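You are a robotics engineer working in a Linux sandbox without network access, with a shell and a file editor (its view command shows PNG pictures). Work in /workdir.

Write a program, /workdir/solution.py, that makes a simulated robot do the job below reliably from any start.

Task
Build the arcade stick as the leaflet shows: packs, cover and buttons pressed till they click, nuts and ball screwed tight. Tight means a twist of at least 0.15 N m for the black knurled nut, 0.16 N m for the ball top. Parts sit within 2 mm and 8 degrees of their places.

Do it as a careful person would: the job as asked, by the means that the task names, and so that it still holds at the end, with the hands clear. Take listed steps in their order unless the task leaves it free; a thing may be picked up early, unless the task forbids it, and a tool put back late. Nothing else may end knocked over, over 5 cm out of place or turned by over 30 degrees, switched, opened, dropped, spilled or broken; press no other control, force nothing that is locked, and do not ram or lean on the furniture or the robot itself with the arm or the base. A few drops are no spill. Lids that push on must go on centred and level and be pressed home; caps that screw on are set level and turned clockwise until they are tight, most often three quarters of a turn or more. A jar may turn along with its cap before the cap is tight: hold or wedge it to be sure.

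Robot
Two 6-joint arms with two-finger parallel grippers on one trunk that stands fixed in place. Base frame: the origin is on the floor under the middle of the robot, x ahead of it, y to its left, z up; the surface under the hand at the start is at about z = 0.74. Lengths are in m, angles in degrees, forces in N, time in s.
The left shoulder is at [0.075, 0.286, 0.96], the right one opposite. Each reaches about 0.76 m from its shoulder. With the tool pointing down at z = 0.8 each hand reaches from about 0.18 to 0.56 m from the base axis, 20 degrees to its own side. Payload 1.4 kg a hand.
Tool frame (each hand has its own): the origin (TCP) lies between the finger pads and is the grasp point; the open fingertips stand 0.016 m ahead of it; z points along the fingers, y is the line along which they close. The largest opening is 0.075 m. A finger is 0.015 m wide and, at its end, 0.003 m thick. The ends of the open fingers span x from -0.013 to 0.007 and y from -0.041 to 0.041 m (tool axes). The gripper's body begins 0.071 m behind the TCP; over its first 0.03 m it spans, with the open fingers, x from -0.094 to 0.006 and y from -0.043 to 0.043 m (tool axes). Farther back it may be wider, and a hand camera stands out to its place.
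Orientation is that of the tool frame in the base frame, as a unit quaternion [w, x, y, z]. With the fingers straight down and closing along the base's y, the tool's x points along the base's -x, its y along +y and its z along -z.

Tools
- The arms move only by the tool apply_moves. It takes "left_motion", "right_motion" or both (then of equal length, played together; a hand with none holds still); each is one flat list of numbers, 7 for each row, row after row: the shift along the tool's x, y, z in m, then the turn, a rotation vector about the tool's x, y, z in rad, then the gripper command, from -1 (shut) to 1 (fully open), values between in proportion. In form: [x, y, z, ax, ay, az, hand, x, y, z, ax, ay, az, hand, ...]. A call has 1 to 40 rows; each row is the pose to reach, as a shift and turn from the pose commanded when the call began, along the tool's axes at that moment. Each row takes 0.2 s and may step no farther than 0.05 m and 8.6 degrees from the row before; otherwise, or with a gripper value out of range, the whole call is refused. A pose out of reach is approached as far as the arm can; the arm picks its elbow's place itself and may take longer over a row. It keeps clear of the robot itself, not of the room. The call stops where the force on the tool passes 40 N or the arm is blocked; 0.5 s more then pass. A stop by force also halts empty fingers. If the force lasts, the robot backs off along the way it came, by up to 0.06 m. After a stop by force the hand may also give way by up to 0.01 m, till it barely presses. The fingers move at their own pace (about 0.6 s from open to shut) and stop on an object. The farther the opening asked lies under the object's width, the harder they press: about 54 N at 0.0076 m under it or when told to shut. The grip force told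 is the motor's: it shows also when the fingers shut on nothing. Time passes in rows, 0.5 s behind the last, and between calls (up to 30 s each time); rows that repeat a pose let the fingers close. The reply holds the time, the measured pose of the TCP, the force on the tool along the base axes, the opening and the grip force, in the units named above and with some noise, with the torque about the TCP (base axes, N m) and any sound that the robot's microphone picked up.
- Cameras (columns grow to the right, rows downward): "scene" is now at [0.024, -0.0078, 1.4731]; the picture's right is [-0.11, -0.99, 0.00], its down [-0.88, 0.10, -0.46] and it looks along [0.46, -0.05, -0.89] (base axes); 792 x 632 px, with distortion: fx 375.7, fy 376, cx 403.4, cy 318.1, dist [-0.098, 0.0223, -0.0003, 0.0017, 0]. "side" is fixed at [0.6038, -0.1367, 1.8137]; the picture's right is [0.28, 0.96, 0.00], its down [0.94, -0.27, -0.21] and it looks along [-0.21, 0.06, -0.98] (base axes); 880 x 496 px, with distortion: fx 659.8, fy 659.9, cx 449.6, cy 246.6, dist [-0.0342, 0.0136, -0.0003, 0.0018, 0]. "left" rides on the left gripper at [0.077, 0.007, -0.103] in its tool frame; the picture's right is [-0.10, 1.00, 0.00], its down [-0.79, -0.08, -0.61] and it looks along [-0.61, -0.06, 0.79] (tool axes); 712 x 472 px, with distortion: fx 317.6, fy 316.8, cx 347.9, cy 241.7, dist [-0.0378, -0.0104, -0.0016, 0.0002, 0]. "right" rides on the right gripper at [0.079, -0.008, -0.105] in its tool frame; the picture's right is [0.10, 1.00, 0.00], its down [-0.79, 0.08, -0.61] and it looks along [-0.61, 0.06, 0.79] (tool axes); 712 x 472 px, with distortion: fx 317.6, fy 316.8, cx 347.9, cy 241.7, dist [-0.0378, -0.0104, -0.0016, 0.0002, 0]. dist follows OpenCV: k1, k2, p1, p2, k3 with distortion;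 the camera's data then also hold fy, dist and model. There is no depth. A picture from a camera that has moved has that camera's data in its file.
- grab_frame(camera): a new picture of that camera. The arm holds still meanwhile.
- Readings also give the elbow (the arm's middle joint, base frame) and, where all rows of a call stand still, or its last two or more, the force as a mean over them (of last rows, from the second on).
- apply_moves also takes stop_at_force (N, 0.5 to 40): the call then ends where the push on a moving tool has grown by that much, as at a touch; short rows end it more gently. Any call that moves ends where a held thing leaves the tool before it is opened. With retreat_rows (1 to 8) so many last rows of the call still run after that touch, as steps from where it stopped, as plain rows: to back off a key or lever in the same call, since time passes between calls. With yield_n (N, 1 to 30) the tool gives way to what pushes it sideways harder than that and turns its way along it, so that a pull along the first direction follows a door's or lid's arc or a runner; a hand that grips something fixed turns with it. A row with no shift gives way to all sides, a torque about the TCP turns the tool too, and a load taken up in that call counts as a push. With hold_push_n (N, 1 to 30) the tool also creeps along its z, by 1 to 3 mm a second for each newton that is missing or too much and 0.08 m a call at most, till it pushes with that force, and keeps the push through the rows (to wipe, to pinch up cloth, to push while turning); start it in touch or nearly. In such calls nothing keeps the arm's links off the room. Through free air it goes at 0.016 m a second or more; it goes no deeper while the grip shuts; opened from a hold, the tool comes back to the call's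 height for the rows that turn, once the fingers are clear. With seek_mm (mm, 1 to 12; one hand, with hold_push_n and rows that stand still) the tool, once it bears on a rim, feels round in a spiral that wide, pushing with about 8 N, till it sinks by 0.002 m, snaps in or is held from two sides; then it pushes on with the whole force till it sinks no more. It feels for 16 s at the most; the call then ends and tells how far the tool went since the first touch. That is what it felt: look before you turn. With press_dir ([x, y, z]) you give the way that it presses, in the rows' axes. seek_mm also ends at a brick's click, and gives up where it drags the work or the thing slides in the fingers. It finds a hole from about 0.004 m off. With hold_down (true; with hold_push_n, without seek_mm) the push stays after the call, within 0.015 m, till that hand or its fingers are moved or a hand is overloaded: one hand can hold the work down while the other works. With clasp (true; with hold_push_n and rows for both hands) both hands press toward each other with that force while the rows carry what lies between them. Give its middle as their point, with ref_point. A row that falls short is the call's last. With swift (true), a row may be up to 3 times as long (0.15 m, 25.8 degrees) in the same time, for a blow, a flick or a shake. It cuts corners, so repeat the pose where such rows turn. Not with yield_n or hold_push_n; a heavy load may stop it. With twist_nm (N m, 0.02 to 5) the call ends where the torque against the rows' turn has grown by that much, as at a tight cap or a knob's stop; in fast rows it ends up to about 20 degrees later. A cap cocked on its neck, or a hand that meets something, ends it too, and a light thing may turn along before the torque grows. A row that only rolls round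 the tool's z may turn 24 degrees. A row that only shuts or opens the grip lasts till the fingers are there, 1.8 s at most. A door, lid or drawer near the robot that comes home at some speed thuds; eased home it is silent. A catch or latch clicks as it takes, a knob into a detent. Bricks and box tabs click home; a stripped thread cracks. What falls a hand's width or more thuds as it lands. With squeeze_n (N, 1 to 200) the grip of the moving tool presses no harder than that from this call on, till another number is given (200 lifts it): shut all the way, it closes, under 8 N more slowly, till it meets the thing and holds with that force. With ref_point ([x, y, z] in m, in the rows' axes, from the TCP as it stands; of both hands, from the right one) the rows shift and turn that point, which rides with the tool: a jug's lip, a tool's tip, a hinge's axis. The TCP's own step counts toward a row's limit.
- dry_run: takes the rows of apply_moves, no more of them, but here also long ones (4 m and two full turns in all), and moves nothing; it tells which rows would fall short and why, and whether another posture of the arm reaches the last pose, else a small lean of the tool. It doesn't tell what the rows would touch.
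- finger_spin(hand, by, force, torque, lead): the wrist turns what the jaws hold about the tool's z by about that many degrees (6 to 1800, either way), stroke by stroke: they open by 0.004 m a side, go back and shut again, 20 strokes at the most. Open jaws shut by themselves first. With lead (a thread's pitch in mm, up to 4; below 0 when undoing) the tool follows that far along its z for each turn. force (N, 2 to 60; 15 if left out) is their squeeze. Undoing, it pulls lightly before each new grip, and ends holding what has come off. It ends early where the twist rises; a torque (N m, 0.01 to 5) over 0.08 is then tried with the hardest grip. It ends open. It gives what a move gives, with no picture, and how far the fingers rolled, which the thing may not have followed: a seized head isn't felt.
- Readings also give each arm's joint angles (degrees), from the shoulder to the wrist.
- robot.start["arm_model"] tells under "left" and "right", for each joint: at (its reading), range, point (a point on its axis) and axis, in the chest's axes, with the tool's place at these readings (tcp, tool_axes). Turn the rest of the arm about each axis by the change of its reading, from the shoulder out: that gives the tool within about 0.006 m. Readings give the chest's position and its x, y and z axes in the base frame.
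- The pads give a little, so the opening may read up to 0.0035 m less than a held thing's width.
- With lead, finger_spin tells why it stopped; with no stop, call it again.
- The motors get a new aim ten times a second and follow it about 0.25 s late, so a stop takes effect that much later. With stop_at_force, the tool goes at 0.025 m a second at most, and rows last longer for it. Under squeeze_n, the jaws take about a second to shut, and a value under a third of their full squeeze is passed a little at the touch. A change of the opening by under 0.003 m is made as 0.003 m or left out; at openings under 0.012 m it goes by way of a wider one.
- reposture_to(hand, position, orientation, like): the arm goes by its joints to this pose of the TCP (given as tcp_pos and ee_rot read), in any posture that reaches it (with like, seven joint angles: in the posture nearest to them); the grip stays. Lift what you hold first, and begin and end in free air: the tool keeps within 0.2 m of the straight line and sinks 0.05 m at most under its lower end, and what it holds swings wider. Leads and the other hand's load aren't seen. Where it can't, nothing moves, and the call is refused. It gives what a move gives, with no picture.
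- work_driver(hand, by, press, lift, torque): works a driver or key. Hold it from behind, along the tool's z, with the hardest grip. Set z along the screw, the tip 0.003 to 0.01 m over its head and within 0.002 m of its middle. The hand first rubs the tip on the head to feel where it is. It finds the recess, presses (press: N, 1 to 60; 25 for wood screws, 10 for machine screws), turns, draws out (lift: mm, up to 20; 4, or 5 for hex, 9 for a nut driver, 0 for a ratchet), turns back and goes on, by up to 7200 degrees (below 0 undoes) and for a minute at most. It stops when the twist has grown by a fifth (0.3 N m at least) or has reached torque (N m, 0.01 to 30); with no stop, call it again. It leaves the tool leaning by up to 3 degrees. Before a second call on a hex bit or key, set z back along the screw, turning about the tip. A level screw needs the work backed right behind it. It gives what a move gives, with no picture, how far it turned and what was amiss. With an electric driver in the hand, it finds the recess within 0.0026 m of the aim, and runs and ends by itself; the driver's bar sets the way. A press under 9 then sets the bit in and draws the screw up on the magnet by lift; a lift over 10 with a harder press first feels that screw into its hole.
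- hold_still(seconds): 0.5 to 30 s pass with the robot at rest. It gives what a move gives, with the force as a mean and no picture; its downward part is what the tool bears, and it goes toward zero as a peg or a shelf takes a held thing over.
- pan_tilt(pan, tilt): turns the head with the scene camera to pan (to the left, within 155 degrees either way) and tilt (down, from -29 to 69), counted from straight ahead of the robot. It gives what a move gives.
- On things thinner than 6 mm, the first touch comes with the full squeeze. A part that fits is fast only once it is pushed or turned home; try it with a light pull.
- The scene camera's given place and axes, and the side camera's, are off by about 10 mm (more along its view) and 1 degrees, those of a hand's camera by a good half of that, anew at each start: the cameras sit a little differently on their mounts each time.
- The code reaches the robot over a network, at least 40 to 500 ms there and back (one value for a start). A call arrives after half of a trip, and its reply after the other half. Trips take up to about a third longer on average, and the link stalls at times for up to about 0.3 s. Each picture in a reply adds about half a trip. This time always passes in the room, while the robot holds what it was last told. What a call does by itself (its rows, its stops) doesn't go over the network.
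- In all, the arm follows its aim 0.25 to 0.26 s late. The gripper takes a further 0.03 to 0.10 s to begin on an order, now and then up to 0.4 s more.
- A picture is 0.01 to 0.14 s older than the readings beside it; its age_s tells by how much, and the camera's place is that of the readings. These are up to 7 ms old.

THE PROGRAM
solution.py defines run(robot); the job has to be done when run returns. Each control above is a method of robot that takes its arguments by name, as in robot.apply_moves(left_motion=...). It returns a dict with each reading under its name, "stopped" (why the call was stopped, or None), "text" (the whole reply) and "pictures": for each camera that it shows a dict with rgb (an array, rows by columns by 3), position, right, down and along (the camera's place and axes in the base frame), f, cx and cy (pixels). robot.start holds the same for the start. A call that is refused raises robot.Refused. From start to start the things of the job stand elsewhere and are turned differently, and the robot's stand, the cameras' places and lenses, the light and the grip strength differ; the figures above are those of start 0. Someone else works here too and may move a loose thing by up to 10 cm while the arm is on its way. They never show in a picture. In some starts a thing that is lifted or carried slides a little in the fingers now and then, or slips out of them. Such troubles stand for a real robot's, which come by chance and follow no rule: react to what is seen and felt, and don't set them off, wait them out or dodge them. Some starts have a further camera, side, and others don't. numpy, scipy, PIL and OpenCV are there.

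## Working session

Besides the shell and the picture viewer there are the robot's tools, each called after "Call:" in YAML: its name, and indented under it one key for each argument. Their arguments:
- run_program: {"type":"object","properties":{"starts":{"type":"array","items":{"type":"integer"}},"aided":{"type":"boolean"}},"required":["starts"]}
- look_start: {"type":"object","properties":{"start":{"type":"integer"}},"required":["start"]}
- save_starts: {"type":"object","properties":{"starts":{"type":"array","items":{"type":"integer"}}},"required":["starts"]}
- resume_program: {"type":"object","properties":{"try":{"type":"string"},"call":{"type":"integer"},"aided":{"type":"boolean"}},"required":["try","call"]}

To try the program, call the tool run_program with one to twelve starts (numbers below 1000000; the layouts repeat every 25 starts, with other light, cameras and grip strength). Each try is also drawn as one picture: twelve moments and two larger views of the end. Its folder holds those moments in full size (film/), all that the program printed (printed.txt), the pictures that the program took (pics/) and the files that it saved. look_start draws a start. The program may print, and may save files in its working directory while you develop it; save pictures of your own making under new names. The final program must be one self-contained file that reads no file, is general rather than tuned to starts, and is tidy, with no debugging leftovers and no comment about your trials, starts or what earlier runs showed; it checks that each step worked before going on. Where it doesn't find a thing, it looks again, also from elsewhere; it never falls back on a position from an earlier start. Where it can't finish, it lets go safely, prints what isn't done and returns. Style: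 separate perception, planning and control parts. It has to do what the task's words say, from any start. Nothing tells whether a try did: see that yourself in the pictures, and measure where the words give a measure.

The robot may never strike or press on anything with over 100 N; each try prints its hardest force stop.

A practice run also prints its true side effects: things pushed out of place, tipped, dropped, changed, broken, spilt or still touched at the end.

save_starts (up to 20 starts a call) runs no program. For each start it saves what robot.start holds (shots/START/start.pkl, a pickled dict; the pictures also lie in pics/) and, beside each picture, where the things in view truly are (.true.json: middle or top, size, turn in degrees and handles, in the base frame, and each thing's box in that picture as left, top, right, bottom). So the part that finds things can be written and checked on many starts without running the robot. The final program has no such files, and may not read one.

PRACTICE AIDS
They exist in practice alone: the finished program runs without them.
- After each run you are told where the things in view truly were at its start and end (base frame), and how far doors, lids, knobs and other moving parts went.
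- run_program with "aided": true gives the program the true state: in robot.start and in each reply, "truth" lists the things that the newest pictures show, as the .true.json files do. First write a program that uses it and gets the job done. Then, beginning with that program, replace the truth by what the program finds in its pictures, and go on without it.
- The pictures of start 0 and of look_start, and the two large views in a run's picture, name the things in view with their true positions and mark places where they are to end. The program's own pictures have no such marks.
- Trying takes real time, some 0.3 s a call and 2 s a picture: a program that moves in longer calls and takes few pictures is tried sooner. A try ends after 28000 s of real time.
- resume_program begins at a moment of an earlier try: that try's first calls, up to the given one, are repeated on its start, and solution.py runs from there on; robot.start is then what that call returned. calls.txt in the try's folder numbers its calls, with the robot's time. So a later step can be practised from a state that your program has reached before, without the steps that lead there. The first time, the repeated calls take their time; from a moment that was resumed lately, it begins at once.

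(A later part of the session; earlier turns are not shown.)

Call:
run_program:
  starts: [26,51,76,101,126,151,176,201,226,251,276,301]
  aided: true

```text
start 26: the program ran to its end; ended at 173 s after 122 calls; force stops 0; side effects: none; picture: runs/010_start26/film.png
truly, at the start (base frame, m): lever unit middle [0.445, 0.325, 0.782], turned -90.0 degrees; shaft sleeve middle [0.387, 0.47, 0.762], turned 24.0 degrees; dust washer middle [0.335, 0.365, 0.758], turned -90.0 degrees; battery pack middle [0.49, 0.437, 0.757], turned -67.0 degrees; encoder module middle [0.397, 0.42, 0.757], turned -90.0 degrees; bay cover middle [0.24, 0.344, 0.755], turned 84.0 degrees; black knurled nut middle [0.253, 0.159, 0.755], turned 8.0 degrees; black knurled nut middle [0.341, 0.319, 0.755], turned 83.0 degrees; ball top middle [0.246, 0.448, 0.765], turned -73.0 degrees; small white button middle [0.375, -0.229, 0.762], turned -137.0 degrees; small orange button middle [0.261, -0.24, 0.762], turned 95.0 degrees; small white button middle [0.441, -0.152, 0.762], turned 134.0 degrees; large red button middle [0.254, 0.052, 0.762], turned 18.0 degrees; large yellow button middle [0.454, -0.083, 0.762], turned 158.0 degrees; large green button middle [0.254, -0.028, 0.762], turned 153.0 degrees; large blue button middle [0.316, -0.235, 0.762], turned -15.0 degrees
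truly, at the end (base frame, m): lever unit middle [0.445, 0.325, 0.782], turned -90.0 degrees; shaft sleeve middle [0.387, 0.47, 0.762], turned 24.0 degrees; dust washer middle [0.335, 0.365, 0.758], turned -90.0 degrees; battery pack middle [0.463, 0.213, 0.799], turned -90.0 degrees; encoder module middle [0.397, 0.42, 0.757], turned -90.0 degrees; bay cover middle [0.24, 0.344, 0.755], turned 84.0 degrees; black knurled nut middle [0.253, 0.159, 0.755], turned 8.0 degrees; black knurled nut middle [0.341, 0.319, 0.755], turned 83.0 degrees; ball top middle [0.246, 0.448, 0.765], turned -73.0 degrees; small white button middle [0.375, -0.229, 0.762], turned -137.0 degrees; small orange button middle [0.261, -0.24, 0.762], turned 95.0 degrees; small white button middle [0.441, -0.152, 0.762], turned 134.0 degrees; large red button middle [0.254, 0.052, 0.762], turned 18.0 degrees; large yellow button middle [0.454, -0.083, 0.762], turned 158.0 degrees; large green button middle [0.254, -0.028, 0.762], turned 153.0 degrees; large blue button middle [0.316, -0.235, 0.762], turned -15.0 degrees

start 51: the program ran to its end; ended at 151 s after 100 calls; force stops 0; side effects: none; picture: runs/010_start51/film.png
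truly, at the start (base frame, m): lever unit middle [0.445, 0.325, 0.782], turned -90.0 degrees; shaft sleeve middle [0.387, 0.47, 0.762], turned 24.0 degrees; dust washer middle [0.335, 0.365, 0.758], turned -90.0 degrees; battery pack middle [0.49, 0.437, 0.757], turned -67.0 degrees; encoder module middle [0.397, 0.42, 0.757], turned -90.0 degrees; bay cover middle [0.24, 0.344, 0.755], turned 84.0 degrees; black knurled nut middle [0.253, 0.159, 0.755], turned 8.0 degrees; black knurled nut middle [0.341, 0.319, 0.755], turned 83.0 degrees; ball top middle [0.246, 0.448, 0.765], turned -73.0 degrees; small white button middle [0.375, -0.229, 0.762], turned -137.0 degrees; small orange button middle [0.261, -0.24, 0.762], turned 95.0 degrees; small white button middle [0.441, -0.152, 0.762], turned 134.0 degrees; large red button middle [0.254, 0.052, 0.762], turned 18.0 degrees; large yellow button middle [0.454, -0.083, 0.762], turned 158.0 degrees; large green button middle [0.254, -0.028, 0.762], turned 153.0 degrees; large blue button middle [0.316, -0.235, 0.762], turned -15.0 degrees
truly, at the end (base frame, m): lever unit middle [0.445, 0.325, 0.782], turned -90.0 degrees; shaft sleeve middle [0.387, 0.47, 0.762], turned 24.0 degrees; dust washer middle [0.335, 0.365, 0.758], turned -90.0 degrees; battery pack middle [0.49, 0.437, 0.757], turned -67.0 degrees; encoder module middle [0.465, 0.158, 0.803], turned -90.0 degrees; bay cover middle [0.24, 0.344, 0.755], turned 84.0 degrees; black knurled nut middle [0.253, 0.159, 0.755], turned 8.0 degrees; black knurled nut middle [0.341, 0.319, 0.755], turned 83.0 degrees; ball top middle [0.246, 0.448, 0.765], turned -73.0 degrees; small white button middle [0.375, -0.229, 0.762], turned -138.0 degrees;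 small orange button middle [0.261, -0.24, 0.762], turned 95.0 degrees; small white button middle [0.441, -0.152, 0.762], turned 134.0 degrees; large red button middle [0.254, 0.052, 0.762], turned 18.0 degrees; large yellow button middle [0.454, -0.083, 0.762], turned 158.0 degrees; large green button middle [0.254, -0.028, 0.762], turned 153.0 degrees; large blue button middle [0.316, -0.235, 0.762], turned -16.0 degrees

start 76: the program ran to its end; ended at 261 s after 127 calls; force stops 0; side effects: none; picture: runs/010_start76/film.png
truly, at the start (base frame, m): lever unit middle [0.445, 0.325, 0.782], turned -90.0 degrees; shaft sleeve middle [0.387, 0.47, 0.762], turned 24.0 degrees; dust washer middle [0.335, 0.365, 0.758], turned -90.0 degrees; battery pack middle [0.49, 0.437, 0.757], turned -67.0 degrees; encoder module middle [0.397, 0.42, 0.757], turned -90.0 degrees; bay cover middle [0.24, 0.344, 0.755], turned 84.0 degrees; black knurled nut middle [0.253, 0.159, 0.755], turned 8.0 degrees; black knurled nut middle [0.341, 0.319, 0.755], turned 83.0 degrees; ball top middle [0.246, 0.448, 0.765], turned -73.0 degrees; small white button middle [0.375, -0.229, 0.762], turned -137.0 degrees; small orange button middle [0.261, -0.24, 0.762], turned 95.0 degrees; small white button middle [0.441, -0.152, 0.762], turned 134.0 degrees; large red button middle [0.254, 0.052, 0.762], turned 18.0 degrees; large yellow button middle [0.454, -0.083, 0.762], turned 158.0 degrees; large green button middle [0.254, -0.028, 0.762], turned 153.0 degrees; large blue button middle [0.316, -0.235, 0.762], turned -15.0 degrees
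truly, at the end (base frame, m): lever unit middle [0.445, 0.325, 0.782], turned -90.0 degrees; shaft sleeve middle [0.387, 0.47, 0.762], turned 24.0 degrees; dust washer middle [0.335, 0.365, 0.758], turned -90.0 degrees; battery pack middle [0.49, 0.437, 0.757], turned -67.0 degrees; encoder module middle [0.462, 0.158, 0.803], turned -90.0 degrees; bay cover middle [0.24, 0.344, 0.755], turned 84.0 degrees; black knurled nut middle [0.253, 0.159, 0.755], turned 8.0 degrees; black knurled nut middle [0.341, 0.319, 0.755], turned 83.0 degrees; ball top middle [0.246, 0.448, 0.765], turned -73.0 degrees; small white button middle [0.375, -0.229, 0.762], turned -138.0 degrees; small orange button middle [0.261, -0.24, 0.762], turned 95.0 degrees; small white button middle [0.441, -0.152, 0.762], turned 134.0 degrees; large red button middle [0.254, 0.052, 0.762], turned 18.0 degrees; large yellow button middle [0.454, -0.083, 0.762], turned 158.0 degrees; large green button middle [0.254, -0.028, 0.762], turned 153.0 degrees; large blue button middle [0.316, -0.235, 0.762], turned -16.0 degrees

start 101: the program ran to its end; ended at 237 s after 137 calls; force stops 0; side effects: none; picture: runs/010_start101/film.png
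truly, at the start (base frame, m): lever unit middle [0.445, 0.325, 0.782], turned -90.0 degrees; shaft sleeve middle [0.387, 0.47, 0.762], turned 24.0 degrees; dust washer middle [0.335, 0.365, 0.758], turned -90.0 degrees; battery pack middle [0.49, 0.437, 0.757], turned -67.0 degrees; encoder module middle [0.397, 0.42, 0.757], turned -90.0 degrees; bay cover middle [0.24, 0.344, 0.755], turned 84.0 degrees; black knurled nut middle [0.253, 0.159, 0.755], turned 8.0 degrees; black knurled nut middle [0.341, 0.319, 0.755], turned 83.0 degrees; ball top middle [0.246, 0.448, 0.765], turned -73.0 degrees; small white button middle [0.375, -0.229, 0.762], turned -137.0 degrees; small orange button middle [0.261, -0.24, 0.762], turned 95.0 degrees; small white button middle [0.441, -0.152, 0.762], turned 134.0 degrees; large red button middle [0.254, 0.052, 0.762], turned 18.0 degrees; large yellow button middle [0.454, -0.083, 0.762], turned 158.0 degrees; large green button middle [0.254, -0.028, 0.762], turned 153.0 degrees; large blue button middle [0.316, -0.235, 0.762], turned -15.0 degrees
truly, at the end (base frame, m): lever unit middle [0.445, 0.325, 0.782], turned -90.0 degrees; shaft sleeve middle [0.387, 0.47, 0.762], turned 24.0 degrees; dust washer middle [0.335, 0.365, 0.758], turned -90.0 degrees; battery pack middle [0.465, 0.213, 0.803], turned -90.0 degrees; encoder module middle [0.397, 0.42, 0.757], turned -90.0 degrees; bay cover middle [0.24, 0.344, 0.755], turned 85.0 degrees; black knurled nut middle [0.253, 0.159, 0.755], turned 8.0 degrees; black knurled nut middle [0.341, 0.319, 0.755], turned 83.0 degrees; ball top middle [0.246, 0.448, 0.765], turned -73.0 degrees; small white button middle [0.375, -0.229, 0.762], turned -138.0 degrees;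 small orange button middle [0.261, -0.24, 0.762], turned 95.0 degrees; small white button middle [0.441, -0.152, 0.762], turned 134.0 degrees; large red button middle [0.254, 0.052, 0.762], turned 18.0 degrees; large yellow button middle [0.454, -0.083, 0.762], turned 158.0 degrees; large green button middle [0.254, -0.028, 0.762], turned 153.0 degrees; large blue button middle [0.316, -0.235, 0.762], turned -16.0 degrees

start 126: the program ran to its end; ended at 176 s after 96 calls; force stops 0; side effects: none; picture: runs/010_start126/film.png
truly, at the start (base frame, m): lever unit middle [0.445, 0.325, 0.782], turned -90.0 degrees; shaft sleeve middle [0.387, 0.47, 0.762], turned 24.0 degrees; dust washer middle [0.335, 0.365, 0.758], turned -90.0 degrees; battery pack middle [0.49, 0.437, 0.757], turned -67.0 degrees; encoder module middle [0.397, 0.42, 0.757], turned -90.0 degrees; bay cover middle [0.24, 0.344, 0.755], turned 84.0 degrees; black knurled nut middle [0.253, 0.159, 0.755], turned 8.0 degrees; black knurled nut middle [0.341, 0.319, 0.755], turned 83.0 degrees; ball top middle [0.246, 0.448, 0.765], turned -73.0 degrees; small white button middle [0.375, -0.229, 0.762], turned -137.0 degrees; small orange button middle [0.261, -0.24, 0.762], turned 95.0 degrees; small white button middle [0.441, -0.152, 0.762], turned 134.0 degrees; large red button middle [0.254, 0.052, 0.762], turned 18.0 degrees; large yellow button middle [0.454, -0.083, 0.762], turned 158.0 degrees; large green button middle [0.254, -0.028, 0.762], turned 153.0 degrees; large blue button middle [0.316, -0.235, 0.762], turned -15.0 degrees
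truly, at the end (base frame, m): lever unit middle [0.445, 0.325, 0.782], turned -90.0 degrees; shaft sleeve middle [0.387, 0.47, 0.762], turned 24.0 degrees; dust washer middle [0.335, 0.365, 0.758], turned -90.0 degrees; battery pack middle [0.49, 0.437, 0.757], turned -67.0 degrees; encoder module middle [0.397, 0.42, 0.757], turned -90.0 degrees; bay cover middle [0.463, 0.187, 0.805], turned 90.0 degrees; black knurled nut middle [0.253, 0.159, 0.755], turned 8.0 degrees; black knurled nut middle [0.341, 0.319, 0.755], turned 83.0 degrees; ball top middle [0.246, 0.448, 0.765], turned -73.0 degrees; small white button middle [0.375, -0.229, 0.762], turned -138.0 degrees; small orange button middle [0.261, -0.24, 0.762], turned 95.0 degrees; small white button middle [0.441, -0.152, 0.762], turned 134.0 degrees; large red button middle [0.254, 0.052, 0.762], turned 18.0 degrees; large yellow button middle [0.454, -0.083, 0.762], turned 158.0 degrees; large green button middle [0.254, -0.028, 0.762], turned 153.0 degrees; large blue button middle [0.316, -0.235, 0.762], turned -16.0 degrees

start 151: the program ran to its end; ended at 205 s after 107 calls; force stops 0; side effects: none; picture: runs/010_start151/film.png
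truly, at the start (base frame, m): lever unit middle [0.445, 0.325, 0.782], turned -90.0 degrees; shaft sleeve middle [0.387, 0.47, 0.762], turned 24.0 degrees; dust washer middle [0.335, 0.365, 0.758], turned -90.0 degrees; battery pack middle [0.49, 0.437, 0.757], turned -67.0 degrees; encoder module middle [0.397, 0.42, 0.757], turned -90.0 degrees; bay cover middle [0.24, 0.344, 0.755], turned 84.0 degrees; black knurled nut middle [0.253, 0.159, 0.755], turned 8.0 degrees; black knurled nut middle [0.341, 0.319, 0.755], turned 83.0 degrees; ball top middle [0.246, 0.448, 0.765], turned -73.0 degrees; small white button middle [0.375, -0.229, 0.762], turned -137.0 degrees; small orange button middle [0.261, -0.24, 0.762], turned 95.0 degrees; small white button middle [0.441, -0.152, 0.762], turned 134.0 degrees; large red button middle [0.254, 0.052, 0.762], turned 18.0 degrees; large yellow button middle [0.454, -0.083, 0.762], turned 158.0 degrees; large green button middle [0.254, -0.028, 0.762], turned 153.0 degrees; large blue button middle [0.316, -0.235, 0.762], turned -15.0 degrees
truly, at the end (base frame, m): lever unit middle [0.445, 0.325, 0.782], turned -90.0 degrees; shaft sleeve middle [0.387, 0.47, 0.762], turned 24.0 degrees; dust washer middle [0.335, 0.365, 0.758], turned -90.0 degrees; battery pack middle [0.49, 0.437, 0.757], turned -67.0 degrees; encoder module middle [0.397, 0.42, 0.757], turned -90.0 degrees; bay cover middle [0.463, 0.187, 0.805], turned -90.0 degrees; black knurled nut middle [0.253, 0.159, 0.755], turned 8.0 degrees; black knurled nut middle [0.341, 0.319, 0.755], turned 83.0 degrees; ball top middle [0.246, 0.448, 0.765], turned -73.0 degrees; small white button middle [0.375, -0.229, 0.762], turned -137.0 degrees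; small orange button middle [0.261, -0.24, 0.762], turned 95.0 degrees; small white button middle [0.441, -0.152, 0.762], turned 134.0 degrees; large red button middle [0.254, 0.052, 0.762], turned 18.0 degrees; large yellow button middle [0.454, -0.083, 0.762], turned 158.0 degrees; large green button middle [0.254, -0.028, 0.762], turned 153.0 degrees; large blue button middle [0.316, -0.235, 0.762], turned -15.0 degrees

start 176: the program ran to its end; ended at 307 s after 161 calls; force stops 0; side effects: none; picture: runs/010_start176/film.png
truly, at the start (base frame, m): lever unit middle [0.445, 0.325, 0.782], turned -90.0 degrees; shaft sleeve middle [0.387, 0.47, 0.762], turned 24.0 degrees; dust washer middle [0.335, 0.365, 0.758], turned -90.0 degrees; battery pack middle [0.49, 0.437, 0.757], turned -67.0 degrees; encoder module middle [0.397, 0.42, 0.757], turned -90.0 degrees; bay cover middle [0.24, 0.344, 0.755], turned 84.0 degrees; black knurled nut middle [0.253, 0.159, 0.755], turned 8.0 degrees; black knurled nut middle [0.341, 0.319, 0.755], turned 83.0 degrees; ball top middle [0.246, 0.448, 0.765], turned -73.0 degrees; small white button middle [0.375, -0.229, 0.762], turned -137.0 degrees; small orange button middle [0.261, -0.24, 0.762], turned 95.0 degrees; small white button middle [0.441, -0.152, 0.762], turned 134.0 degrees; large red button middle [0.254, 0.052, 0.762], turned 18.0 degrees; large yellow button middle [0.454, -0.083, 0.762], turned 158.0 degrees; large green button middle [0.254, -0.028, 0.762], turned 153.0 degrees; large blue button middle [0.316, -0.235, 0.762], turned -15.0 degrees
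truly, at the end (base frame, m): lever unit middle [0.373, 0.203, 0.806], turned -90.0 degrees; shaft sleeve middle [0.387, 0.47, 0.762], turned 24.0 degrees; dust washer middle [0.335, 0.365, 0.758], turned -90.0 degrees; battery pack middle [0.49, 0.437, 0.757], turned -67.0 degrees; encoder module middle [0.397, 0.42, 0.757], turned -90.0 degrees; bay cover middle [0.24, 0.344, 0.755], turned 84.0 degrees; black knurled nut middle [0.253, 0.159, 0.755], turned 8.0 degrees; black knurled nut middle [0.415, 0.202, 0.808], turned -57.0 degrees; ball top middle [0.246, 0.448, 0.765], turned -73.0 degrees; small white button middle [0.375, -0.229, 0.762], turned -138.0 degrees; small orange button middle [0.261, -0.24, 0.762], turned 95.0 degrees; small white button middle [0.441, -0.152, 0.762], turned 134.0 degrees; large red button middle [0.254, 0.052, 0.762], turned 18.0 degrees; large yellow button middle [0.454, -0.083, 0.762], turned 158.0 degrees; large green button middle [0.254, -0.028, 0.762], turned 153.0 degrees; large blue button middle [0.316, -0.235, 0.762], turned -16.0 degrees

start 201: the program ran to its end; ended at 349 s after 176 calls; force stops 0; side effects: none; picture: runs/010_start201/film.png
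truly, at the start (base frame, m): lever unit middle [0.445, 0.325, 0.782], turned -90.0 degrees; shaft sleeve middle [0.387, 0.47, 0.762], turned 24.0 degrees; dust washer middle [0.335, 0.365, 0.758], turned -90.0 degrees; battery pack middle [0.49, 0.437, 0.757], turned -67.0 degrees; encoder module middle [0.397, 0.42, 0.757], turned -90.0 degrees; bay cover middle [0.24, 0.344, 0.755], turned 84.0 degrees; black knurled nut middle [0.253, 0.159, 0.755], turned 8.0 degrees; black knurled nut middle [0.341, 0.319, 0.755], turned 83.0 degrees; ball top middle [0.246, 0.448, 0.765], turned -73.0 degrees; small white button middle [0.375, -0.229, 0.762], turned -137.0 degrees; small orange button middle [0.261, -0.24, 0.762], turned 95.0 degrees; small white button middle [0.441, -0.152, 0.762], turned 134.0 degrees; large red button middle [0.254, 0.052, 0.762], turned 18.0 degrees; large yellow button middle [0.454, -0.083, 0.762], turned 158.0 degrees; large green button middle [0.254, -0.028, 0.762], turned 153.0 degrees; large blue button middle [0.316, -0.235, 0.762], turned -15.0 degrees
truly, at the end (base frame, m): lever unit middle [0.373, 0.202, 0.806], turned -90.0 degrees; shaft sleeve middle [0.387, 0.47, 0.762], turned 24.0 degrees; dust washer middle [0.335, 0.365, 0.758], turned -90.0 degrees; battery pack middle [0.49, 0.437, 0.757], turned -67.0 degrees; encoder module middle [0.397, 0.42, 0.757], turned -90.0 degrees; bay cover middle [0.24, 0.344, 0.755], turned 84.0 degrees; black knurled nut middle [0.253, 0.159, 0.755], turned 8.0 degrees; black knurled nut middle [0.331, 0.202, 0.808], turned -91.0 degrees; ball top middle [0.246, 0.448, 0.765], turned -73.0 degrees; small white button middle [0.375, -0.229, 0.762], turned -138.0 degrees;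 small orange button middle [0.261, -0.24, 0.762], turned 95.0 degrees; small white button middle [0.441, -0.152, 0.762], turned 134.0 degrees; large red button middle [0.254, 0.052, 0.762], turned 18.0 degrees; large yellow button middle [0.454, -0.083, 0.762], turned 158.0 degrees; large green button middle [0.254, -0.028, 0.762], turned 153.0 degrees; large blue button middle [0.316, -0.235, 0.762], turned -16.0 degrees

start 226: the program ran to its end; ended at 264 s after 151 calls; force stops 0; side effects: none; picture: runs/010_start226/film.png
truly, at the start (base frame, m): lever unit middle [0.445, 0.325, 0.782], turned -90.0 degrees; shaft sleeve middle [0.387, 0.47, 0.762], turned 24.0 degrees; dust washer middle [0.335, 0.365, 0.758], turned -90.0 degrees; battery pack middle [0.49, 0.437, 0.757], turned -67.0 degrees; encoder module middle [0.397, 0.42, 0.757], turned -90.0 degrees; bay cover middle [0.24, 0.344, 0.755], turned 84.0 degrees; black knurled nut middle [0.253, 0.159, 0.755], turned 8.0 degrees; black knurled nut middle [0.341, 0.319, 0.755], turned 83.0 degrees; ball top middle [0.246, 0.448, 0.765], turned -73.0 degrees; small white button middle [0.375, -0.229, 0.762], turned -137.0 degrees; small orange button middle [0.261, -0.24, 0.762], turned 95.0 degrees; small white button middle [0.441, -0.152, 0.762], turned 134.0 degrees; large red button middle [0.254, 0.052, 0.762], turned 18.0 degrees; large yellow button middle [0.454, -0.083, 0.762], turned 158.0 degrees; large green button middle [0.254, -0.028, 0.762], turned 153.0 degrees; large blue button middle [0.316, -0.235, 0.762], turned -15.0 degrees
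truly, at the end (base frame, m): lever unit middle [0.373, 0.202, 0.806], turned -91.0 degrees; shaft sleeve middle [0.387, 0.47, 0.762], turned 24.0 degrees; dust washer middle [0.335, 0.365, 0.758], turned -90.0 degrees; battery pack middle [0.49, 0.437, 0.757], turned -67.0 degrees; encoder module middle [0.397, 0.42, 0.757], turned -90.0 degrees; bay cover middle [0.24, 0.344, 0.755], turned 84.0 degrees; black knurled nut middle [0.253, 0.159, 0.755], turned 8.0 degrees; black knurled nut middle [0.341, 0.319, 0.755], turned 83.0 degrees; ball top middle [0.373, 0.202, 0.85], turned 131.0 degrees; small white button middle [0.375, -0.229, 0.762], turned -138.0 degrees; small orange button middle [0.261, -0.24, 0.762], turned 95.0 degrees; small white button middle [0.441, -0.152, 0.762], turned 134.0 degrees; large red button middle [0.254, 0.052, 0.762], turned 18.0 degrees; large yellow button middle [0.454, -0.083, 0.762], turned 158.0 degrees; large green button middle [0.254, -0.028, 0.762], turned 153.0 degrees; large blue button middle [0.316, -0.235, 0.762], turned -16.0 degrees

start 251: the program ran to its end; ended at 261 s after 151 calls; force stops 0; side effects: none; picture: runs/010_start251/film.png
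truly, at the start (base frame, m): lever unit middle [0.445, 0.325, 0.782], turned -90.0 degrees; shaft sleeve middle [0.387, 0.47, 0.762], turned 24.0 degrees; dust washer middle [0.335, 0.365, 0.758], turned -90.0 degrees; battery pack middle [0.49, 0.437, 0.757], turned -67.0 degrees; encoder module middle [0.397, 0.42, 0.757], turned -90.0 degrees; bay cover middle [0.24, 0.344, 0.755], turned 84.0 degrees; black knurled nut middle [0.253, 0.159, 0.755], turned 8.0 degrees; black knurled nut middle [0.341, 0.319, 0.755], turned 83.0 degrees; ball top middle [0.246, 0.448, 0.765], turned -73.0 degrees; small white button middle [0.375, -0.229, 0.762], turned -137.0 degrees; small orange button middle [0.261, -0.24, 0.762], turned 95.0 degrees; small white button middle [0.441, -0.152, 0.762], turned 134.0 degrees; large red button middle [0.254, 0.052, 0.762], turned 18.0 degrees; large yellow button middle [0.454, -0.083, 0.762], turned 158.0 degrees; large green button middle [0.254, -0.028, 0.762], turned 153.0 degrees; large blue button middle [0.316, -0.235, 0.762], turned -15.0 degrees
truly, at the end (base frame, m): lever unit middle [0.373, 0.202, 0.806], turned -91.0 degrees; shaft sleeve middle [0.387, 0.47, 0.762], turned 24.0 degrees; dust washer middle [0.335, 0.365, 0.758], turned -90.0 degrees; battery pack middle [0.49, 0.437, 0.757], turned -67.0 degrees; encoder module middle [0.397, 0.42, 0.757], turned -90.0 degrees; bay cover middle [0.24, 0.344, 0.755], turned 84.0 degrees; black knurled nut middle [0.253, 0.159, 0.755], turned 8.0 degrees; black knurled nut middle [0.341, 0.319, 0.755], turned 83.0 degrees; ball top middle [0.373, 0.202, 0.85], turned 142.0 degrees; small white button middle [0.375, -0.229, 0.762], turned -138.0 degrees; small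 orange button middle [0.261, -0.24, 0.762], turned 95.0 degrees; small white button middle [0.441, -0.152, 0.762], turned 134.0 degrees; large red button middle [0.254, 0.052, 0.762], turned 18.0 degrees; large yellow button middle [0.454, -0.083, 0.762], turned 158.0 degrees; large green button middle [0.254, -0.028, 0.762], turned 153.0 degrees; large blue button middle [0.316, -0.235, 0.762], turned -16.0 degrees

start 276: the program ran to its end; ended at 149 s after 99 calls; force stops 0; side effects: none; picture: runs/010_start276/film.png
truly, at the start (base frame, m): lever unit middle [0.445, 0.325, 0.782], turned -90.0 degrees; shaft sleeve middle [0.387, 0.47, 0.762], turned 24.0 degrees; dust washer middle [0.335, 0.365, 0.758], turned -90.0 degrees; battery pack middle [0.49, 0.437, 0.757], turned -67.0 degrees; encoder module middle [0.397, 0.42, 0.757], turned -90.0 degrees; bay cover middle [0.24, 0.344, 0.755], turned 84.0 degrees; black knurled nut middle [0.253, 0.159, 0.755], turned 8.0 degrees; black knurled nut middle [0.341, 0.319, 0.755], turned 83.0 degrees; ball top middle [0.246, 0.448, 0.765], turned -73.0 degrees; small white button middle [0.375, -0.229, 0.762], turned -137.0 degrees; small orange button middle [0.261, -0.24, 0.762], turned 95.0 degrees; small white button middle [0.441, -0.152, 0.762], turned 134.0 degrees; large red button middle [0.254, 0.052, 0.762], turned 18.0 degrees; large yellow button middle [0.454, -0.083, 0.762], turned 158.0 degrees; large green button middle [0.254, -0.028, 0.762], turned 153.0 degrees; large blue button middle [0.316, -0.235, 0.762], turned -15.0 degrees
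truly, at the end (base frame, m): lever unit middle [0.373, 0.202, 0.806], turned -90.0 degrees; shaft sleeve middle [0.373, 0.202, 0.815], turned -60.0 degrees; dust washer middle [0.373, 0.201, 0.802], turned 0.0 degrees; battery pack middle [0.49, 0.437, 0.757], turned -67.0 degrees; encoder module middle [0.397, 0.42, 0.757], turned -90.0 degrees; bay cover middle [0.24, 0.344, 0.755], turned 84.0 degrees; black knurled nut middle [0.253, 0.159, 0.755], turned 8.0 degrees; black knurled nut middle [0.341, 0.319, 0.755], turned 83.0 degrees; ball top middle [0.246, 0.448, 0.765], turned -73.0 degrees; small white button middle [0.375, -0.229, 0.762], turned -138.0 degrees; small orange button middle [0.261, -0.24, 0.762], turned 95.0 degrees; small white button middle [0.441, -0.152, 0.762], turned 134.0 degrees; large red button middle [0.254, 0.052, 0.762], turned 18.0 degrees; large yellow button middle [0.454, -0.083, 0.762], turned 158.0 degrees; large green button middle [0.254, -0.028, 0.762], turned 153.0 degrees; large blue button middle [0.316, -0.235, 0.762], turned -16.0 degrees

start 301: the program ran to its end; ended at 159 s after 100 calls; force stops 0; side effects: none; picture: runs/010_start301/film.png
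truly, at the start (base frame, m): lever unit middle [0.445, 0.325, 0.782], turned -90.0 degrees; shaft sleeve middle [0.387, 0.47, 0.762], turned 24.0 degrees; dust washer middle [0.335, 0.365, 0.758], turned -90.0 degrees; battery pack middle [0.49, 0.437, 0.757], turned -67.0 degrees; encoder module middle [0.397, 0.42, 0.757], turned -90.0 degrees; bay cover middle [0.24, 0.344, 0.755], turned 84.0 degrees; black knurled nut middle [0.253, 0.159, 0.755], turned 8.0 degrees; black knurled nut middle [0.341, 0.319, 0.755], turned 83.0 degrees; ball top middle [0.246, 0.448, 0.765], turned -73.0 degrees; small white button middle [0.375, -0.229, 0.762], turned -137.0 degrees; small orange button middle [0.261, -0.24, 0.762], turned 95.0 degrees; small white button middle [0.441, -0.152, 0.762], turned 134.0 degrees; large red button middle [0.254, 0.052, 0.762], turned 18.0 degrees; large yellow button middle [0.454, -0.083, 0.762], turned 158.0 degrees; large green button middle [0.254, -0.028, 0.762], turned 153.0 degrees; large blue button middle [0.316, -0.235, 0.762], turned -15.0 degrees
truly, at the end (base frame, m): lever unit middle [0.374, 0.202, 0.806], turned -90.0 degrees; shaft sleeve middle [0.373, 0.202, 0.815], turned -129.0 degrees; dust washer middle [0.373, 0.203, 0.802], turned -3.0 degrees; battery pack middle [0.49, 0.437, 0.757], turned -67.0 degrees; encoder module middle [0.397, 0.42, 0.757], turned -90.0 degrees; bay cover middle [0.24, 0.344, 0.755], turned 84.0 degrees; black knurled nut middle [0.253, 0.159, 0.755], turned 8.0 degrees; black knurled nut middle [0.341, 0.319, 0.755], turned 83.0 degrees; ball top middle [0.246, 0.448, 0.765], turned -73.0 degrees; small white button middle [0.375, -0.229, 0.762], turned -137.0 degrees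; small orange button middle [0.261, -0.24, 0.762], turned 95.0 degrees; small white button middle [0.441, -0.152, 0.762], turned 134.0 degrees; large red button middle [0.254, 0.052, 0.762], turned 18.0 degrees; large yellow button middle [0.454, -0.083, 0.762], turned 158.0 degrees; large green button middle [0.254, -0.028, 0.762], turned 153.0 degrees; large blue button middle [0.316, -0.235, 0.762], turned -15.0 degrees
```

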